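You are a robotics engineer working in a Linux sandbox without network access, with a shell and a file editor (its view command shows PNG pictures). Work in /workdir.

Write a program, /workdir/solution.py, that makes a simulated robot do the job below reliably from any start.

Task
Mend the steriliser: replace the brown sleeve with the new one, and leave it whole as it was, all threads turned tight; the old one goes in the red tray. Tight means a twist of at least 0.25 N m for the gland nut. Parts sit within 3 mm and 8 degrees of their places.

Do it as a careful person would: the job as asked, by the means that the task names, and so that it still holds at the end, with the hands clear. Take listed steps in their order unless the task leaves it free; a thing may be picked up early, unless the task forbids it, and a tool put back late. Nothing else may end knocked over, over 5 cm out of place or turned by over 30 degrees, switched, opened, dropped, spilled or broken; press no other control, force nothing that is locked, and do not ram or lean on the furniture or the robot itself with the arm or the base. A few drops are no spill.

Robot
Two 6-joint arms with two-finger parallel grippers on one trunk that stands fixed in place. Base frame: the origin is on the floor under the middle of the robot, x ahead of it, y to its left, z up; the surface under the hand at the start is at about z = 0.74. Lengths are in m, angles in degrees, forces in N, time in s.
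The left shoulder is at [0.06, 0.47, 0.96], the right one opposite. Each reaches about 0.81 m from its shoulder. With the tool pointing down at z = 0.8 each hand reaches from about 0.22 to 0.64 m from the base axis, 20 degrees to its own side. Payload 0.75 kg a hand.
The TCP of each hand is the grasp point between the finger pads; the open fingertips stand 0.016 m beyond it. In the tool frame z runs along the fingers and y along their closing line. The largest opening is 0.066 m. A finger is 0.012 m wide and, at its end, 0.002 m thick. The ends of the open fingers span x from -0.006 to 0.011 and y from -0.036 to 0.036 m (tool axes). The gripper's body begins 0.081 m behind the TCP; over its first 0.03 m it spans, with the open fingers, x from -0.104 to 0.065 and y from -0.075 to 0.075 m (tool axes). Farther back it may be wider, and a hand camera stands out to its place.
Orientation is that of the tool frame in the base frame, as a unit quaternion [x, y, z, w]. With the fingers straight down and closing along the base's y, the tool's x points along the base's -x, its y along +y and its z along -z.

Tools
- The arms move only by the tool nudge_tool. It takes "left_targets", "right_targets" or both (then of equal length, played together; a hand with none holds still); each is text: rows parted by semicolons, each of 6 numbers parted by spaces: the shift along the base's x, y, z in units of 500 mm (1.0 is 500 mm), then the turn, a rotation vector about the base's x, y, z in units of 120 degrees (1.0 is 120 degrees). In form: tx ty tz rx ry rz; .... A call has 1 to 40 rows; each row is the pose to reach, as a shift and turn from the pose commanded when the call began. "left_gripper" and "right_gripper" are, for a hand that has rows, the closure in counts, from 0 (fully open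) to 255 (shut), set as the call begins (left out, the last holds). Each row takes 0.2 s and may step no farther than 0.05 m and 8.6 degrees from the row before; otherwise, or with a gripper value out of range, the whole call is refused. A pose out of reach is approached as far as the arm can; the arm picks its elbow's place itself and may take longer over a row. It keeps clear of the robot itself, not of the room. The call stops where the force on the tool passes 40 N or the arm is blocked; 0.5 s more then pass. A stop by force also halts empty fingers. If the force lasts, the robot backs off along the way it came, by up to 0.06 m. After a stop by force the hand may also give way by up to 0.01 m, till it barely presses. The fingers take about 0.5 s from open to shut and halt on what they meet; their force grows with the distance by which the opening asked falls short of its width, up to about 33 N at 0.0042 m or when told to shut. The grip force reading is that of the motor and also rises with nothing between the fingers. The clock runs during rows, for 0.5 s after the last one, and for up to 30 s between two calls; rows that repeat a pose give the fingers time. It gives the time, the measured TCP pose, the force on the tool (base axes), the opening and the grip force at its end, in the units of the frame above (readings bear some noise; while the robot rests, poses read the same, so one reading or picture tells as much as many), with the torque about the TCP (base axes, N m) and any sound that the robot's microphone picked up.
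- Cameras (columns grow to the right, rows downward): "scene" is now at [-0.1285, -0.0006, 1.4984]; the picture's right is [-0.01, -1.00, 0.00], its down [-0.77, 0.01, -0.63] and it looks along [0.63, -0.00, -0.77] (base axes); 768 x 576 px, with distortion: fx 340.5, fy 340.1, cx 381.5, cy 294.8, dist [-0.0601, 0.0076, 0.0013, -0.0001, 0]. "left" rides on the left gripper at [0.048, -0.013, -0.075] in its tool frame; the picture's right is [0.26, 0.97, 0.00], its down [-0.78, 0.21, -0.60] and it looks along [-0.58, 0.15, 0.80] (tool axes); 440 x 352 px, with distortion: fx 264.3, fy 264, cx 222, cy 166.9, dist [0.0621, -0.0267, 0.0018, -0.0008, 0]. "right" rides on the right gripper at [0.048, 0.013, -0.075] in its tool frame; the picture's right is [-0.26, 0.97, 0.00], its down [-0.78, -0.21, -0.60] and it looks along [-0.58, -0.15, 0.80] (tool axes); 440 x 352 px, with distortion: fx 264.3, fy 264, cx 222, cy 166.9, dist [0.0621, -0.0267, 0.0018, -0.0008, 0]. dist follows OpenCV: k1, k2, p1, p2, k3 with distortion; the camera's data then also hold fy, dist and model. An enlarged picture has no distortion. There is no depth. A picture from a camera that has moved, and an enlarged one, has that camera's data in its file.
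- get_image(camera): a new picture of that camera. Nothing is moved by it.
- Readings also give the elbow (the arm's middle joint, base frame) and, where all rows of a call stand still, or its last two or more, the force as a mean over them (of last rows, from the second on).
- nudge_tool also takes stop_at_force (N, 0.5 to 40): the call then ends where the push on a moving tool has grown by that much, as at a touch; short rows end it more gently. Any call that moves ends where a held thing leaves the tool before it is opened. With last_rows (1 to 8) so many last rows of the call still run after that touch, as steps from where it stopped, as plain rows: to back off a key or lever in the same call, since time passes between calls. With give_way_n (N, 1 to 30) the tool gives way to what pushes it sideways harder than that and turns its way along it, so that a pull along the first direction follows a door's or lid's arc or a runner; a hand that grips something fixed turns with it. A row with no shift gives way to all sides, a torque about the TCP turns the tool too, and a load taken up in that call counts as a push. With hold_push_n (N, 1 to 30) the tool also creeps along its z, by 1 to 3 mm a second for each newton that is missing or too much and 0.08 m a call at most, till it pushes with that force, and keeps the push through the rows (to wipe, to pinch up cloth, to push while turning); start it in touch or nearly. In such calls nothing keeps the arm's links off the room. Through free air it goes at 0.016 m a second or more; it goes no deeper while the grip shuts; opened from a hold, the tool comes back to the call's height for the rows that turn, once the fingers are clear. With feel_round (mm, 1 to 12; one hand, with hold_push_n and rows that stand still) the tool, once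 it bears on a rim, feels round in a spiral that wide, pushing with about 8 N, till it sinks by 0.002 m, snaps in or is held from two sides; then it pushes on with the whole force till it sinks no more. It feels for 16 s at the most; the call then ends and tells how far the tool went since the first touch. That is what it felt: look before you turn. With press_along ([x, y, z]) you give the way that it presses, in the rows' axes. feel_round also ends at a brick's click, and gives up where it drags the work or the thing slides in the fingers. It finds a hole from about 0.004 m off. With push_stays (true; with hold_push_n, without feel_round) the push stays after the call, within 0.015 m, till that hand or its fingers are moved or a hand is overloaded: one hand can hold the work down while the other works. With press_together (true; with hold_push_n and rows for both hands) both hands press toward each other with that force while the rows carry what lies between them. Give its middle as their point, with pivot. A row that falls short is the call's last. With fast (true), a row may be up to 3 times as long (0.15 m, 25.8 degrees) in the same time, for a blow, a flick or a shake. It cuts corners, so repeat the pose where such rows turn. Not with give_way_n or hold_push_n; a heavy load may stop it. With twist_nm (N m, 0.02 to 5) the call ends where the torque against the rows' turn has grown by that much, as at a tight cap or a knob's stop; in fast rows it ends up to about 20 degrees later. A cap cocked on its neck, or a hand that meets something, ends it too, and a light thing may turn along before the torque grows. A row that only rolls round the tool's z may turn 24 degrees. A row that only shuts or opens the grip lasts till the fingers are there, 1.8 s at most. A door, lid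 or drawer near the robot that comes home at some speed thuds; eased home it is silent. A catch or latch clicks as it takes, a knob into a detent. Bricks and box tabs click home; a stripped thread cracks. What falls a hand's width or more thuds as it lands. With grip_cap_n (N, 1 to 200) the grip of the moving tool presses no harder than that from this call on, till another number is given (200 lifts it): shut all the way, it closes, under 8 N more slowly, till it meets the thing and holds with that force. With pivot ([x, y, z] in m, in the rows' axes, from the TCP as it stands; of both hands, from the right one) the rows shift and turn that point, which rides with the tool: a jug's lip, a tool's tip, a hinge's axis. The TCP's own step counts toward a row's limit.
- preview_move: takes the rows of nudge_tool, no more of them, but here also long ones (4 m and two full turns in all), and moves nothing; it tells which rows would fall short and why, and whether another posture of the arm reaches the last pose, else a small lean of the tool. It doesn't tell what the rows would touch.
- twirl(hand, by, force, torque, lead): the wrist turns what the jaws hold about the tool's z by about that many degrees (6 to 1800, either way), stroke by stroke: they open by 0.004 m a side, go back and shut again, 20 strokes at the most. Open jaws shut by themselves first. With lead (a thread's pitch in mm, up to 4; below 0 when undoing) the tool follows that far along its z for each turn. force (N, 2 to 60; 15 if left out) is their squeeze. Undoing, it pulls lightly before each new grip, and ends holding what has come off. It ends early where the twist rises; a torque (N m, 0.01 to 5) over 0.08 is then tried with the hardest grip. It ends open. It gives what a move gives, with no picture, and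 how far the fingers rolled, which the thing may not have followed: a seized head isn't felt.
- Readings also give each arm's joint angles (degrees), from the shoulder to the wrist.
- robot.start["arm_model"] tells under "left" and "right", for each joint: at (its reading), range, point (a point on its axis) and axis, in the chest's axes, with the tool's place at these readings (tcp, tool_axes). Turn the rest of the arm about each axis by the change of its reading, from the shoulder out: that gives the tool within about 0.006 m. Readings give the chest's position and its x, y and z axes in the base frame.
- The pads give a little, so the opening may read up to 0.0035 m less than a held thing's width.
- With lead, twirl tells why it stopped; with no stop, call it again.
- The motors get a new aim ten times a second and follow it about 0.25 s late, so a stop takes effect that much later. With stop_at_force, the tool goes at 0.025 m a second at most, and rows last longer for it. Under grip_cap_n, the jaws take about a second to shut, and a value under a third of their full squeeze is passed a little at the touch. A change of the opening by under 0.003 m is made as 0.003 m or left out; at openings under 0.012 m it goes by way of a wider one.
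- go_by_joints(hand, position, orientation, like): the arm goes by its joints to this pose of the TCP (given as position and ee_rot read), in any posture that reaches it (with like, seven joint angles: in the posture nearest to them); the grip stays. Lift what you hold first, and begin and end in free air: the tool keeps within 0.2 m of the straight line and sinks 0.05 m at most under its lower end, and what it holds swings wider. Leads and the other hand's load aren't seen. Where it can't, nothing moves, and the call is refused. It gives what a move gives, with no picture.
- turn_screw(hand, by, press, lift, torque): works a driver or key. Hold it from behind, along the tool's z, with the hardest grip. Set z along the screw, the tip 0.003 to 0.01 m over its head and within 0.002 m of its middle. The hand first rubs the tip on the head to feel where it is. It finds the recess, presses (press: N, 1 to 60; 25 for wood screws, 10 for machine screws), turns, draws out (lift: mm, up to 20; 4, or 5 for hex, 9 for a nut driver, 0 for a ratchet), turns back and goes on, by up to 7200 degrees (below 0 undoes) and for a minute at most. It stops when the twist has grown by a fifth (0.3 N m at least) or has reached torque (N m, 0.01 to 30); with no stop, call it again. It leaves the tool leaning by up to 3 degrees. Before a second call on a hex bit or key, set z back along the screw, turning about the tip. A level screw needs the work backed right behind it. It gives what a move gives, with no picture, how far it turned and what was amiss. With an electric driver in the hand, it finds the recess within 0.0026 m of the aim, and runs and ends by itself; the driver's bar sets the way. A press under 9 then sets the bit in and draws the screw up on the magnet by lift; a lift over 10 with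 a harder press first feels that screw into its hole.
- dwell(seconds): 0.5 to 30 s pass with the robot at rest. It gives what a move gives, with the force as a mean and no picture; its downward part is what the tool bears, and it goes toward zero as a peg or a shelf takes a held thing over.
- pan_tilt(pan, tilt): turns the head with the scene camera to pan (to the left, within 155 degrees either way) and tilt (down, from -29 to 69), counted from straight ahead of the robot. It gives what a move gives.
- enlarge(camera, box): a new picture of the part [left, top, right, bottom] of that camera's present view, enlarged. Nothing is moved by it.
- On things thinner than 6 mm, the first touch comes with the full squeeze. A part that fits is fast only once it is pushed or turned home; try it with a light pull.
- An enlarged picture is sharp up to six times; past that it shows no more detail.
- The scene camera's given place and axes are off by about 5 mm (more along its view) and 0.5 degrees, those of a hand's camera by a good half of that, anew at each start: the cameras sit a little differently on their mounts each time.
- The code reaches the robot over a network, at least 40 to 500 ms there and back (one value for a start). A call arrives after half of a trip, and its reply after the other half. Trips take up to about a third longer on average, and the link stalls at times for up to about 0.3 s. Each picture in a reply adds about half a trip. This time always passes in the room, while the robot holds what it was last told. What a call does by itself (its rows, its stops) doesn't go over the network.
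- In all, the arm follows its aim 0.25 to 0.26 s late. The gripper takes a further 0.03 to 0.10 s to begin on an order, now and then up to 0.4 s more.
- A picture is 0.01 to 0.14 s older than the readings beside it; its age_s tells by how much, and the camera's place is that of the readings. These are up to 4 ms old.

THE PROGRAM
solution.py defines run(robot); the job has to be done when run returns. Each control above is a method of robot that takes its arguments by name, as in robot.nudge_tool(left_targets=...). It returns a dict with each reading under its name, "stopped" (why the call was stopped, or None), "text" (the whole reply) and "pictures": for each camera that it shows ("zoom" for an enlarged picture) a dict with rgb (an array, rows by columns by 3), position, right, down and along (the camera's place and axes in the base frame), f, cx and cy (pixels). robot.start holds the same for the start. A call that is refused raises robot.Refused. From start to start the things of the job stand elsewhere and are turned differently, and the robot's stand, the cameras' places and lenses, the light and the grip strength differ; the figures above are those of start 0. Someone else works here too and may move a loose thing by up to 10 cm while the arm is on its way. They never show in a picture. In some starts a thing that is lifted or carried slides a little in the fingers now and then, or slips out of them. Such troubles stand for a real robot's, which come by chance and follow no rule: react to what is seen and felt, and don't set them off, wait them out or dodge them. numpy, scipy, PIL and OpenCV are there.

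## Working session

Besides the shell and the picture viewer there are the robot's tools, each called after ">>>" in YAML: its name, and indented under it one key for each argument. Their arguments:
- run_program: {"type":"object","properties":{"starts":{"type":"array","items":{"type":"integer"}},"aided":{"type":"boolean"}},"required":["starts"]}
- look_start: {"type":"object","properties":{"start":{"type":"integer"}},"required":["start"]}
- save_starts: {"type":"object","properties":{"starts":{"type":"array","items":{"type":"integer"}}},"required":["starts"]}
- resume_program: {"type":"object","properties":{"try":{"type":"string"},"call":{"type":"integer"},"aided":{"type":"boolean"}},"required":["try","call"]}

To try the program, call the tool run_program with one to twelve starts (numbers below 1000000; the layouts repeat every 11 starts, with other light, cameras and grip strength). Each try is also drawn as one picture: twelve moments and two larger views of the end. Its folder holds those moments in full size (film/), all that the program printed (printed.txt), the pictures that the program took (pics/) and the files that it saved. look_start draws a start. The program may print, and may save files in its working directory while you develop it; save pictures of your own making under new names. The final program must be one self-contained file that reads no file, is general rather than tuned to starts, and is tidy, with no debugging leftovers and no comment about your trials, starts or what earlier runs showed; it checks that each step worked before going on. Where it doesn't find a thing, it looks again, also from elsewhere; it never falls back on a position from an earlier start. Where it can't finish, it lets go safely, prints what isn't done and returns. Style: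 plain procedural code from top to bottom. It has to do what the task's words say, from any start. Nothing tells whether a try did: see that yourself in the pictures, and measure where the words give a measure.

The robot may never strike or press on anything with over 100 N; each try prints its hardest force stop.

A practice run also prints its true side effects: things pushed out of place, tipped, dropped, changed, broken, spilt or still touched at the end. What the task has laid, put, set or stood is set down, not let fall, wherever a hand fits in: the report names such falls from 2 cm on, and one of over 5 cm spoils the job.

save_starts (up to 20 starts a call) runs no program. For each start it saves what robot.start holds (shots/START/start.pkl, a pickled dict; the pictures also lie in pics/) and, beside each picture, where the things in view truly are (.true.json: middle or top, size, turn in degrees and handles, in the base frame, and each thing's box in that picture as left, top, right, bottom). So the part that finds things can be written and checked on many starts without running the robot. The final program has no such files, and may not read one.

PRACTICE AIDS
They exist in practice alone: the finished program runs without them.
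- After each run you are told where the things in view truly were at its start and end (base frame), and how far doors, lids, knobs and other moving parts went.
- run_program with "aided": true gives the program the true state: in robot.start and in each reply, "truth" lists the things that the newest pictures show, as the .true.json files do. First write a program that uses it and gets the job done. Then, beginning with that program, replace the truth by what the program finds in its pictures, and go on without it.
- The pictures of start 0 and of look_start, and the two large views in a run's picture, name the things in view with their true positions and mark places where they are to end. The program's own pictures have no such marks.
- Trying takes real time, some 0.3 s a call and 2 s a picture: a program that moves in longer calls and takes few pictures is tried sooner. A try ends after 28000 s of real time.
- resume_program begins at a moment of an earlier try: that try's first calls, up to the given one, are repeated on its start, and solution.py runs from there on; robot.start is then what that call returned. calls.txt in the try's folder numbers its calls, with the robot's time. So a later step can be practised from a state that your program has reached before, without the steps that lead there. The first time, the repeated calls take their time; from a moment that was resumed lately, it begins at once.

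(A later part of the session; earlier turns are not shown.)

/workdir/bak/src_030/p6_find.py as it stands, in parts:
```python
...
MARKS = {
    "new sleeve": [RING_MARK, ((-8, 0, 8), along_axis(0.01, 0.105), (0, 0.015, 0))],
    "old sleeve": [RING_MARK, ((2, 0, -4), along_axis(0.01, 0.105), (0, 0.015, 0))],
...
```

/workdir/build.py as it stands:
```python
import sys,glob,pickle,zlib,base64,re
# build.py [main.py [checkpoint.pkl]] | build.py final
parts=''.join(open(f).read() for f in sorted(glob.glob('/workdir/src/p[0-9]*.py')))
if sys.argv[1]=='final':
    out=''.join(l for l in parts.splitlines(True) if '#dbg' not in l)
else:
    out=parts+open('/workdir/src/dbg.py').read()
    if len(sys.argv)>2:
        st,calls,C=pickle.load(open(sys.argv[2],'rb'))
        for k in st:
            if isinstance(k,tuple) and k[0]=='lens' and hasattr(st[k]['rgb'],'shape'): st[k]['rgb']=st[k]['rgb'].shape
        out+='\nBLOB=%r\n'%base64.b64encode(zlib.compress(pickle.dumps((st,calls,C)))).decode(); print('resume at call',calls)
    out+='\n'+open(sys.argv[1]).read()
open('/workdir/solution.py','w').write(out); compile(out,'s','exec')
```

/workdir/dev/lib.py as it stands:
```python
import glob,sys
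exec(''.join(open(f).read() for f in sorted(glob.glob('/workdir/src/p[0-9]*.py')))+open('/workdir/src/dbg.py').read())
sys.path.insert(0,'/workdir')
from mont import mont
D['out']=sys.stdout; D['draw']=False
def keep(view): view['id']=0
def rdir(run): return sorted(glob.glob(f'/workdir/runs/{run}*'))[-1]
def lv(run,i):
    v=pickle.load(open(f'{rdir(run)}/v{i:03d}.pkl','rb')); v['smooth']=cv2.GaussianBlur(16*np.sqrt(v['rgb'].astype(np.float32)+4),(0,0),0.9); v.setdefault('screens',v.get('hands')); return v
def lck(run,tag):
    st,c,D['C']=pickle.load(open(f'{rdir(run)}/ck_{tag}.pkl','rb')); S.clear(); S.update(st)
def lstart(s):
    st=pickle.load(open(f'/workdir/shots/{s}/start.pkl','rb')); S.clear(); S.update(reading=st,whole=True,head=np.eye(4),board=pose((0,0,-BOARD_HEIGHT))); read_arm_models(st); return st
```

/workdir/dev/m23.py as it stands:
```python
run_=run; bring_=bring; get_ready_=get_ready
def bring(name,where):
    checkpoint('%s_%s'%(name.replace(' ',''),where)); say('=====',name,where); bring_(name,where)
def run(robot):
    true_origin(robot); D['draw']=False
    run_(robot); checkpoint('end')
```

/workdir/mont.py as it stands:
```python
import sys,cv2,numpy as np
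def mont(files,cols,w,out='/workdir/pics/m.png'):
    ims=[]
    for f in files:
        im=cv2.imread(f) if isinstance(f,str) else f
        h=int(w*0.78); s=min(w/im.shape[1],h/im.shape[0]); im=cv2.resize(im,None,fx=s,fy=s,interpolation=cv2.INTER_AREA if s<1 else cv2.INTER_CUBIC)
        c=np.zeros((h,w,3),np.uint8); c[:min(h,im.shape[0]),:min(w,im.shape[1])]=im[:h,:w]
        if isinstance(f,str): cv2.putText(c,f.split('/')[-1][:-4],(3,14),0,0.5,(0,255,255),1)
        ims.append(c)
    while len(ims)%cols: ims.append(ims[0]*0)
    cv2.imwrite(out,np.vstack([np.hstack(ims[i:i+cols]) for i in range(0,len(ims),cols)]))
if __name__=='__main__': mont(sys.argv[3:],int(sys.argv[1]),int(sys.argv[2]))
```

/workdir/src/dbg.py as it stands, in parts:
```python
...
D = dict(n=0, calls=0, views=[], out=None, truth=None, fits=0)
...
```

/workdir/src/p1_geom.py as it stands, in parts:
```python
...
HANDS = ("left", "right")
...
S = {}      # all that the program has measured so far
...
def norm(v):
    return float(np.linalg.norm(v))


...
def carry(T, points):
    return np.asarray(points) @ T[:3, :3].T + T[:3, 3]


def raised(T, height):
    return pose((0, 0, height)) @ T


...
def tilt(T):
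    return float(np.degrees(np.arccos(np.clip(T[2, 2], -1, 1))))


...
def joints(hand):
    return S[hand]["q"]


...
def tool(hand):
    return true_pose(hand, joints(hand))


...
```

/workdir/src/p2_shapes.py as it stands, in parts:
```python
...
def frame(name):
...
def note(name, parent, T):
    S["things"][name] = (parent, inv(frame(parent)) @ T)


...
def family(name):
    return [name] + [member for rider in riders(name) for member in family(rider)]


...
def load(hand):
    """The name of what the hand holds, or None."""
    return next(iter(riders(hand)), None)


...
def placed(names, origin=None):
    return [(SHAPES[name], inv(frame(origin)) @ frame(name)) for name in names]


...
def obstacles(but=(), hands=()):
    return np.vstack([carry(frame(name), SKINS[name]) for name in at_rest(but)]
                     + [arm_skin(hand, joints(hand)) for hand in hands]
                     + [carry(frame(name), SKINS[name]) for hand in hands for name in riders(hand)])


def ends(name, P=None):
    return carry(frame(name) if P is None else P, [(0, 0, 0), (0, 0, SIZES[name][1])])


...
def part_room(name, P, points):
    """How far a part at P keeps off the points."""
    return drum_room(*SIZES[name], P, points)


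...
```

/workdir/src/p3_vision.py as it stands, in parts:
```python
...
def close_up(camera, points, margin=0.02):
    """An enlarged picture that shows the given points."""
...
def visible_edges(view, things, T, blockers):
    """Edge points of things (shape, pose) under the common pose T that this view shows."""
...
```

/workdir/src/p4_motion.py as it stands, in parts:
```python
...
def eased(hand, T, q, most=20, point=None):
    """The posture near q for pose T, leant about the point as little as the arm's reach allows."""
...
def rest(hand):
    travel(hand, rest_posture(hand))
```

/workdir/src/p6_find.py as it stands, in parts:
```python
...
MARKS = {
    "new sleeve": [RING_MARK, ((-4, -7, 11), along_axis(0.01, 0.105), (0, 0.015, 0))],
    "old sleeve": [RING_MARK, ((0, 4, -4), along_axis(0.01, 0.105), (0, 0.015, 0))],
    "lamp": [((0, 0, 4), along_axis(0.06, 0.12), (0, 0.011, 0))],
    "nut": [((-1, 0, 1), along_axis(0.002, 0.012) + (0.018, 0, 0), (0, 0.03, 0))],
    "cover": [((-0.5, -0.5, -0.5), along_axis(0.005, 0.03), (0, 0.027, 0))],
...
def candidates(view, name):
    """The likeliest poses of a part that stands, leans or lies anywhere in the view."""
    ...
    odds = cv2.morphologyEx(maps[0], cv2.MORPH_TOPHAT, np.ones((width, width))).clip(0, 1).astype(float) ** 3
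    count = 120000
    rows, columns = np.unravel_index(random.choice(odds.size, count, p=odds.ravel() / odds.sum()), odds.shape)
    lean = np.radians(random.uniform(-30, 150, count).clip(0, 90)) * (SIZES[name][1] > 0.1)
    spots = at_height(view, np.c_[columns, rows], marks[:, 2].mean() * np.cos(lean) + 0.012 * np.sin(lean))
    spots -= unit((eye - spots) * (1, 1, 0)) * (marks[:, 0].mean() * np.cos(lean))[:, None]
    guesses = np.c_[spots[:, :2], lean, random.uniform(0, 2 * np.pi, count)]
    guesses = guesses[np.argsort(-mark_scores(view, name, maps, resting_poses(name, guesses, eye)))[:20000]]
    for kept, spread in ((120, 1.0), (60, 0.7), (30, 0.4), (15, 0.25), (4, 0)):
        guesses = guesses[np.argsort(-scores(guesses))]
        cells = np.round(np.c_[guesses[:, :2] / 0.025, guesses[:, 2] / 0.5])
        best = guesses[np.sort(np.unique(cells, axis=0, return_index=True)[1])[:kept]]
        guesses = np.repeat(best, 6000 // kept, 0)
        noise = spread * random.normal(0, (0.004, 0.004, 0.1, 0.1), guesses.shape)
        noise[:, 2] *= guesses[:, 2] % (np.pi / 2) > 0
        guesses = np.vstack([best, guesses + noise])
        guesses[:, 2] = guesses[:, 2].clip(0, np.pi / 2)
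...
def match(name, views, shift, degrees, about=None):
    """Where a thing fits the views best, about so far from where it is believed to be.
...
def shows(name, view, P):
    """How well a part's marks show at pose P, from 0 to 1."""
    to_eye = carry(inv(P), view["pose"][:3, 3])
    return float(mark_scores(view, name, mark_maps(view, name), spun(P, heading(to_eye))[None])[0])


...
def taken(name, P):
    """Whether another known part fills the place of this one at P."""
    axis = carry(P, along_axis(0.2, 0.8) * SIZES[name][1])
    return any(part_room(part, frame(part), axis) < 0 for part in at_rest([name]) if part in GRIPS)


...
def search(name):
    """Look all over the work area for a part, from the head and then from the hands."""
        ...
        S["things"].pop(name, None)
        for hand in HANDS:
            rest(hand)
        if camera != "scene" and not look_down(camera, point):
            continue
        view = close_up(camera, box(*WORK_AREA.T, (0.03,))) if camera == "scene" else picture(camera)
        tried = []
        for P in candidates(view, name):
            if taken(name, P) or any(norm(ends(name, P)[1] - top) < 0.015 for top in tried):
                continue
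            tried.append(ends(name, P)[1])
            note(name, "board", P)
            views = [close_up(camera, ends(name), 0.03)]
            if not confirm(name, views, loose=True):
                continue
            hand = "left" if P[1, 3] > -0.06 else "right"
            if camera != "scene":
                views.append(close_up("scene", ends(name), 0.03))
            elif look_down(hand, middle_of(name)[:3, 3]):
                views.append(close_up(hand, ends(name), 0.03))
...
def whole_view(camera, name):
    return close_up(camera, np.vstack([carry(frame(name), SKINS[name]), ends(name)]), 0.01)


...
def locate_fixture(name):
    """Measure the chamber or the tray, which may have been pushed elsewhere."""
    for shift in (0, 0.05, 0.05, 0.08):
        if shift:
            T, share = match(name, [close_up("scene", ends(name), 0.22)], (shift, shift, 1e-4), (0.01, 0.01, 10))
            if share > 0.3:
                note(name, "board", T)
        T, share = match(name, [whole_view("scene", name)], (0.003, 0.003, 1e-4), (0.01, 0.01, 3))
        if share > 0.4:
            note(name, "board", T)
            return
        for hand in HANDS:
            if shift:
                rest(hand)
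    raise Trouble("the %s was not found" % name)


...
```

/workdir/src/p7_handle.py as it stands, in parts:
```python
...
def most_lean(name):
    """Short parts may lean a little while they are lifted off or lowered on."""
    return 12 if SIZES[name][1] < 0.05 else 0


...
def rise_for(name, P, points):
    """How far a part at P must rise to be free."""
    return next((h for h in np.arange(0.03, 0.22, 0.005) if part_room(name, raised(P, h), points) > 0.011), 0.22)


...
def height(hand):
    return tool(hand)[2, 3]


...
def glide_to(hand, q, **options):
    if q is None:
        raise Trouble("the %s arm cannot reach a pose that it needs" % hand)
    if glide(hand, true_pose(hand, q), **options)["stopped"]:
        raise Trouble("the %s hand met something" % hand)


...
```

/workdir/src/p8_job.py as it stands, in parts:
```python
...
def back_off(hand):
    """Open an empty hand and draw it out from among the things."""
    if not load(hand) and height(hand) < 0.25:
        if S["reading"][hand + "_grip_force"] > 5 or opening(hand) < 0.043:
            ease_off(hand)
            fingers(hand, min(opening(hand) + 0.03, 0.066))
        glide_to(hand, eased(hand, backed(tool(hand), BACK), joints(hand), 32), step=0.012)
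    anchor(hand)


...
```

```bash
cd /workdir && cat > dev/t16.py <<'EOF'
exec(open('/workdir/dev/lib.py').read())
import time,re,os
w=eval(sys.argv[1]); MARKS['new sleeve'][1]=(w,)+MARKS['new sleeve'][1][1:]
res=[]
for s in list(range(11,22))+list(range(33,44)):
    run=('027' if s<22 else '030')+'_start%d'%s
    lck(run,'ready' if s<22 else 'cover_aside')
    S['things'].pop('new sleeve',None)
    i=47
    if s>22:
        txt=open(rdir(run)+'/out.txt').read(); i=int(re.search(r'cand new sleeve.*?match new sleeve \[(\d+)',txt,re.S).group(1))-1
    v=lv(run,i)
    t=[t for t in v['truth'] if t['name']=='new sleeve']
    c=np.array(t[0]['centre'])-D['C'] if t else np.zeros(3)
    say_=say; out=[]; say=lambda *a: out.append(a)
    P=candidates(v,'new sleeve'); say=say_
    print(s,s%11,out[0][2],[int(1000*norm(carry(p,(0,0,.073))-c)) for p in P],[int(tilt(p)) for p in P],['%.2f'%shows('new sleeve',v,p) for p in P])
EOF
(python3 dev/t16.py "(-4,-7,11)" > /tmp/a.txt 2>&1 & python3 dev/t16.py "(-8,0,8)" > /tmp/b.txt 2>&1; wait; paste -d'\n' /tmp/a.txt /tmp/b.txt | tr -d "'")
```

```text
11 0 [1.87 1.83 1.55 1.4 ] [1, 2, 14, 17] [0, 0, 14, 21] [0.94, 0.95, 0.85, 0.76]
11 0 [1.87 1.83 1.55 1.4 ] [1, 2, 14, 17] [0, 0, 14, 21] [0.94, 0.95, 0.85, 0.76]
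12 1 [1.38 1.37 1.37 1.34] [272, 272, 273, 11] [42, 43, 41, 54] [0.60, 0.60, 0.56, 0.84]
12 1 [1.4  1.4  1.37 1.35] [12, 16, 272, 273] [40, 36, 43, 42] [0.92, 0.97, 0.58, 0.54]
13 2 [1.85 1.85 1.81 1.76] [15, 15, 52, 16] [0, 0, 27, 0] [0.96, 0.96, 0.93, 0.91]
13 2 [1.88 1.88 1.76 1.7 ] [15, 15, 16, 73] [0, 0, 0, 37] [0.99, 0.99, 0.93, 0.88]
14 3 [1.88 1.87 1.53 1.52] [1, 1, 16, 17] [0, 0, 14, 14] [0.99, 0.99, 0.81, 0.81]
14 3 [1.88 1.87 1.52 1.52] [1, 1, 17, 17] [0, 0, 15, 14] [0.99, 0.99, 0.80, 0.81]
15 4 [1.87 1.52 1.49 1.48] [0, 52, 14, 55] [0, 36, 14, 37] [0.98, 0.68, 0.83, 0.67]
15 4 [1.87 1.6  1.52 1.49] [0, 46, 57, 14] [0, 33, 38, 14] [0.98, 0.76, 0.63, 0.82]
16 5 [1.83 1.52 1.34 1.29] [1, 19, 174, 26] [0, 17, 34, 43] [0.96, 0.81, 0.71, 0.71]
16 5 [1.83 1.51 1.5  1.3 ] [1, 19, 54, 27] [0, 17, 39, 44] [0.96, 0.80, 0.54, 0.70]
17 6 [1.79 1.49 1.48 1.46] [0, 14, 83, 88] [0, 14, 42, 45] [0.96, 0.87, 0.61, 0.53]
17 6 [1.79 1.66 1.59 1.54] [0, 16, 65, 87] [0, 14, 34, 44] [0.96, 0.97, 0.82, 0.60]
18 7 [1.46 1.43 1.38 1.37] [75, 74, 257, 84] [39, 39, 43, 43] [0.66, 0.64, 0.60, 0.43]
18 7 [1.41 1.31 1.31 1.23] [0, 1, 256, 256] [0, 0, 44, 46] [0.77, 0.73, 0.55, 0.57]
19 8 [1.82 1.53 1.51 1.45] [1, 16, 14, 76] [0, 14, 10, 42] [0.93, 0.78, 0.79, 0.47]
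19 8 [1.85 1.56 1.54 1.53] [0, 11, 17, 77] [0, 7, 14, 42] [0.99, 0.83, 0.79, 0.61]
20 9 [1.9  1.89 1.53 1.52] [1, 1, 16, 15] [0, 0, 15, 15] [1.00, 1.00, 0.85, 0.84]
20 9 [1.9  1.89 1.54 1.54] [1, 1, 16, 15] [0, 0, 15, 15] [1.00, 1.00, 0.86, 0.86]
21 10 [1.78 1.4  1.28 1.24] [0, 15, 171, 171] [0, 14, 43, 42] [0.96, 0.79, 0.56, 0.45]
21 10 [1.78 1.41 1.26 1.22] [0, 15, 171, 341] [0, 14, 43, 45] [0.96, 0.81, 0.49, 0.25]
33 0 [1.8  1.72 1.46 1.39] [1, 2, 18, 76] [0, 0, 17, 57] [0.97, 0.91, 0.78, 0.56]
33 0 [1.8  1.72 1.46 1.3 ] [1, 2, 18, 80] [0, 0, 17, 48] [0.97, 0.91, 0.78, 0.33]
34 1 [1.35 1.34 1.32 1.3 ] [272, 272, 16, 274] [43, 42, 34, 41] [0.58, 0.53, 0.83, 0.43]
34 1 [1.43 1.41 1.41 1.38] [17, 9, 10, 272] [33, 44, 42, 42] [0.95, 0.86, 0.86, 0.58]
35 2 [1.78 1.77 1.69 1.63] [15, 14, 16, 36] [0, 0, 0, 19] [0.93, 0.92, 0.87, 0.85]
35 2 [1.82 1.81 1.76 1.7 ] [16, 14, 52, 16] [0, 0, 28, 0] [0.97, 0.97, 0.95, 0.89]
36 3 [1.85 1.84 1.64 1.52] [1, 1, 46, 55] [0, 0, 33, 37] [0.97, 0.95, 0.77, 0.59]
36 3 [1.85 1.84 1.59 1.56] [1, 1, 50, 49] [0, 0, 35, 34] [0.97, 0.95, 0.71, 0.72]
37 4 [1.96 1.63 1.63 1.59] [0, 48, 14, 56] [0, 34, 14, 38] [0.98, 0.79, 0.88, 0.69]
37 4 [1.96 1.62 1.62 1.62] [0, 56, 53, 14] [0, 38, 36, 14] [0.98, 0.72, 0.73, 0.86]
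38 5 [1.81 1.61 1.57 1.49] [1, 46, 20, 82] [0, 33, 19, 39] [0.95, 0.78, 0.82, 0.61]
38 5 [1.81 1.7  1.6  1.49] [1, 46, 44, 83] [0, 34, 33, 38] [0.95, 0.87, 0.81, 0.59]
39 6 [1.88 1.6  1.59 1.58] [0, 15, 64, 16] [0, 14, 34, 12] [0.97, 0.88, 0.79, 0.84]
39 6 [1.91 1.62 1.62 1.61] [0, 15, 85, 16] [0, 14, 43, 12] [0.99, 0.90, 0.66, 0.88]
40 7 [1.58 1.55 1.51 1.45] [74, 77, 84, 14] [39, 40, 43, 0] [0.71, 0.67, 0.56, 0.75]
40 7 [1.64 1.61 1.59 1.49] [75, 75, 84, 14] [39, 39, 43, 0] [0.75, 0.72, 0.64, 0.80]
41 8 [1.88 1.58 1.56 1.48] [0, 12, 16, 18] [0, 7, 14, 14] [0.93, 0.80, 0.76, 0.72]
41 8 [1.91 1.65 1.4  1.39] [0, 16, 6, 277] [0, 14, 4, 35] [0.98, 0.96, 0.76, 0.47]
42 9 [1.92 1.91 1.5  1.49] [0, 1, 17, 18] [0, 0, 17, 16] [0.98, 0.99, 0.81, 0.81]
42 9 [1.92 1.91 1.5  1.49] [0, 1, 17, 18] [0, 0, 17, 16] [0.98, 0.99, 0.81, 0.81]
43 10 [1.85 1.48 1.31 1.29] [1, 15, 335, 344] [0, 15, 23, 40] [0.97, 0.80, 0.50, 0.35]
43 10 [1.85 1.48 1.35 1.29] [1, 15, 347, 344] [0, 15, 54, 50] [0.97, 0.80, 0.45, 0.46]
```

```bash
cd /workdir && cat > /tmp/ed.py <<'EOF'
def sub(f,a,b,n=1):
    f='/workdir/src/'+f
    s=open(f).read(); assert s.count(a)>=1,(f,a); 
    if n==1: assert s.count(a)==1,(f,a,s.count(a))
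    open(f,'w').write(s.replace(a,b))
EOF
cat > /tmp/ed2.py <<'EOF'
exec(open('/tmp/ed.py').read())
f='p6_find.py'
sub(f,'((-4, -7, 11), along_axis','((-8, 0, 8), along_axis')
sub(f,'(15, 0.25), (4, 0)):','(15, 0.25), (12, 0)):')
sub(f,'''            if taken(name, P) or any(norm(ends(name, P)[1] - top) < 0.015 for top in tried):
                continue
            tried.append(ends(name, P)[1])
''','''            if len(tried) > 4 or taken(name, P) or any(norm(ends(name, P) - pair) < 0.03 for pair in tried):
                continue
            tried.append(ends(name, P))
''')
sub(f,'''        if shift:
            T, share = match(name, [close_up("scene", ends(name), 0.22)], (shift, shift, 1e-4), (0.01, 0.01, 10))
            if share > 0.3:
                note(name, "board", T)
        T, share = match(name, [whole_view("scene", name)], (0.003, 0.003, 1e-4), (0.01, 0.01, 3))
        if share > 0.4:
            note(name, "board", T)
            return
        for hand in HANDS:
            if shift:
                rest(hand)
''','''        if shift:
            for hand in HANDS:
                rest(hand)
            T, share = match(name, [close_up("scene", ends(name), 0.22)], (shift, shift, 1e-4), (0.01, 0.01, 10))
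            if share > 0.3:
                note(name, "board", T)
        view = whole_view("scene", name)
        T, share = match(name, [view], (0.003, 0.003, 1e-4), (0.01, 0.01, 3))
        if share > 0.4 and len(view["found"]) > 40:
            note(name, "board", T)
            return
''')
f='p8_job.py'
sub(f,'''    """Open an empty hand and draw it out from among the things."""
    if not load(hand) and height(hand) < 0.25:
''','''    """Lift a hand's load free, or open an empty hand and draw it out from among the things."""
    name = load(hand)
    if name and part_room(name, frame(name), obstacles()) < 0.008:
        lifted = raised(tool(hand), rise_for(name, frame(name), obstacles()))
        glide_to(hand, eased(hand, lifted, joints(hand), most_lean(name)), step=0.008, free=False)
    elif not name and height(hand) < 0.25:
''')
EOF
python3 /tmp/ed2.py && python3 build.py dev/m23.py && grep -h "match tray\|match chamber" runs/030_start33/out.txt | head -3; python3 - <<'EOF'
exec(open('/workdir/dev/lib.py').read())
import re
lck('030_start34','newsleeve_chamber')
txt=open(rdir('030_start34')+'/out.txt').read()
for n in ('tray','chamber'):
  for i in re.findall(r'match %s \[(\d+)\]'%n,txt)[:40:5]:
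    v=lv('030_start34',int(i)); print(n,i,v['camera'],len(visible_edges(v,placed(family(n),n),frame(n),placed([t for t in S['things'] if t not in family(n)]))[0]))
EOF
```

```text
match chamber [51] 0.67 moved [ 0.05  0.08 -0.01  0.    0.    0.01] 
match tray [52] 0.83 moved [ 0.22 -0.4   0.02 -0.   -0.   -0.03] ERR [-0.2 -0.4  0. ] tilt 0.0/0
match chamber [57] 0.57 moved [-0.84 -1.14  0.83 -0.02 -0.01 -0.02] ERR [-0.8 -1.   1.3] tilt 0.0/0
tray 52 scene 180
tray 191 scene 180
tray 295 scene 180
tray 459 scene 180
chamber 51 scene 526
chamber 86 left 218
chamber 123 left 350
chamber 224 scene 525
chamber 263 right 203
chamber 294 scene 525
chamber 337 scene 525
chamber 419 scene 525
```

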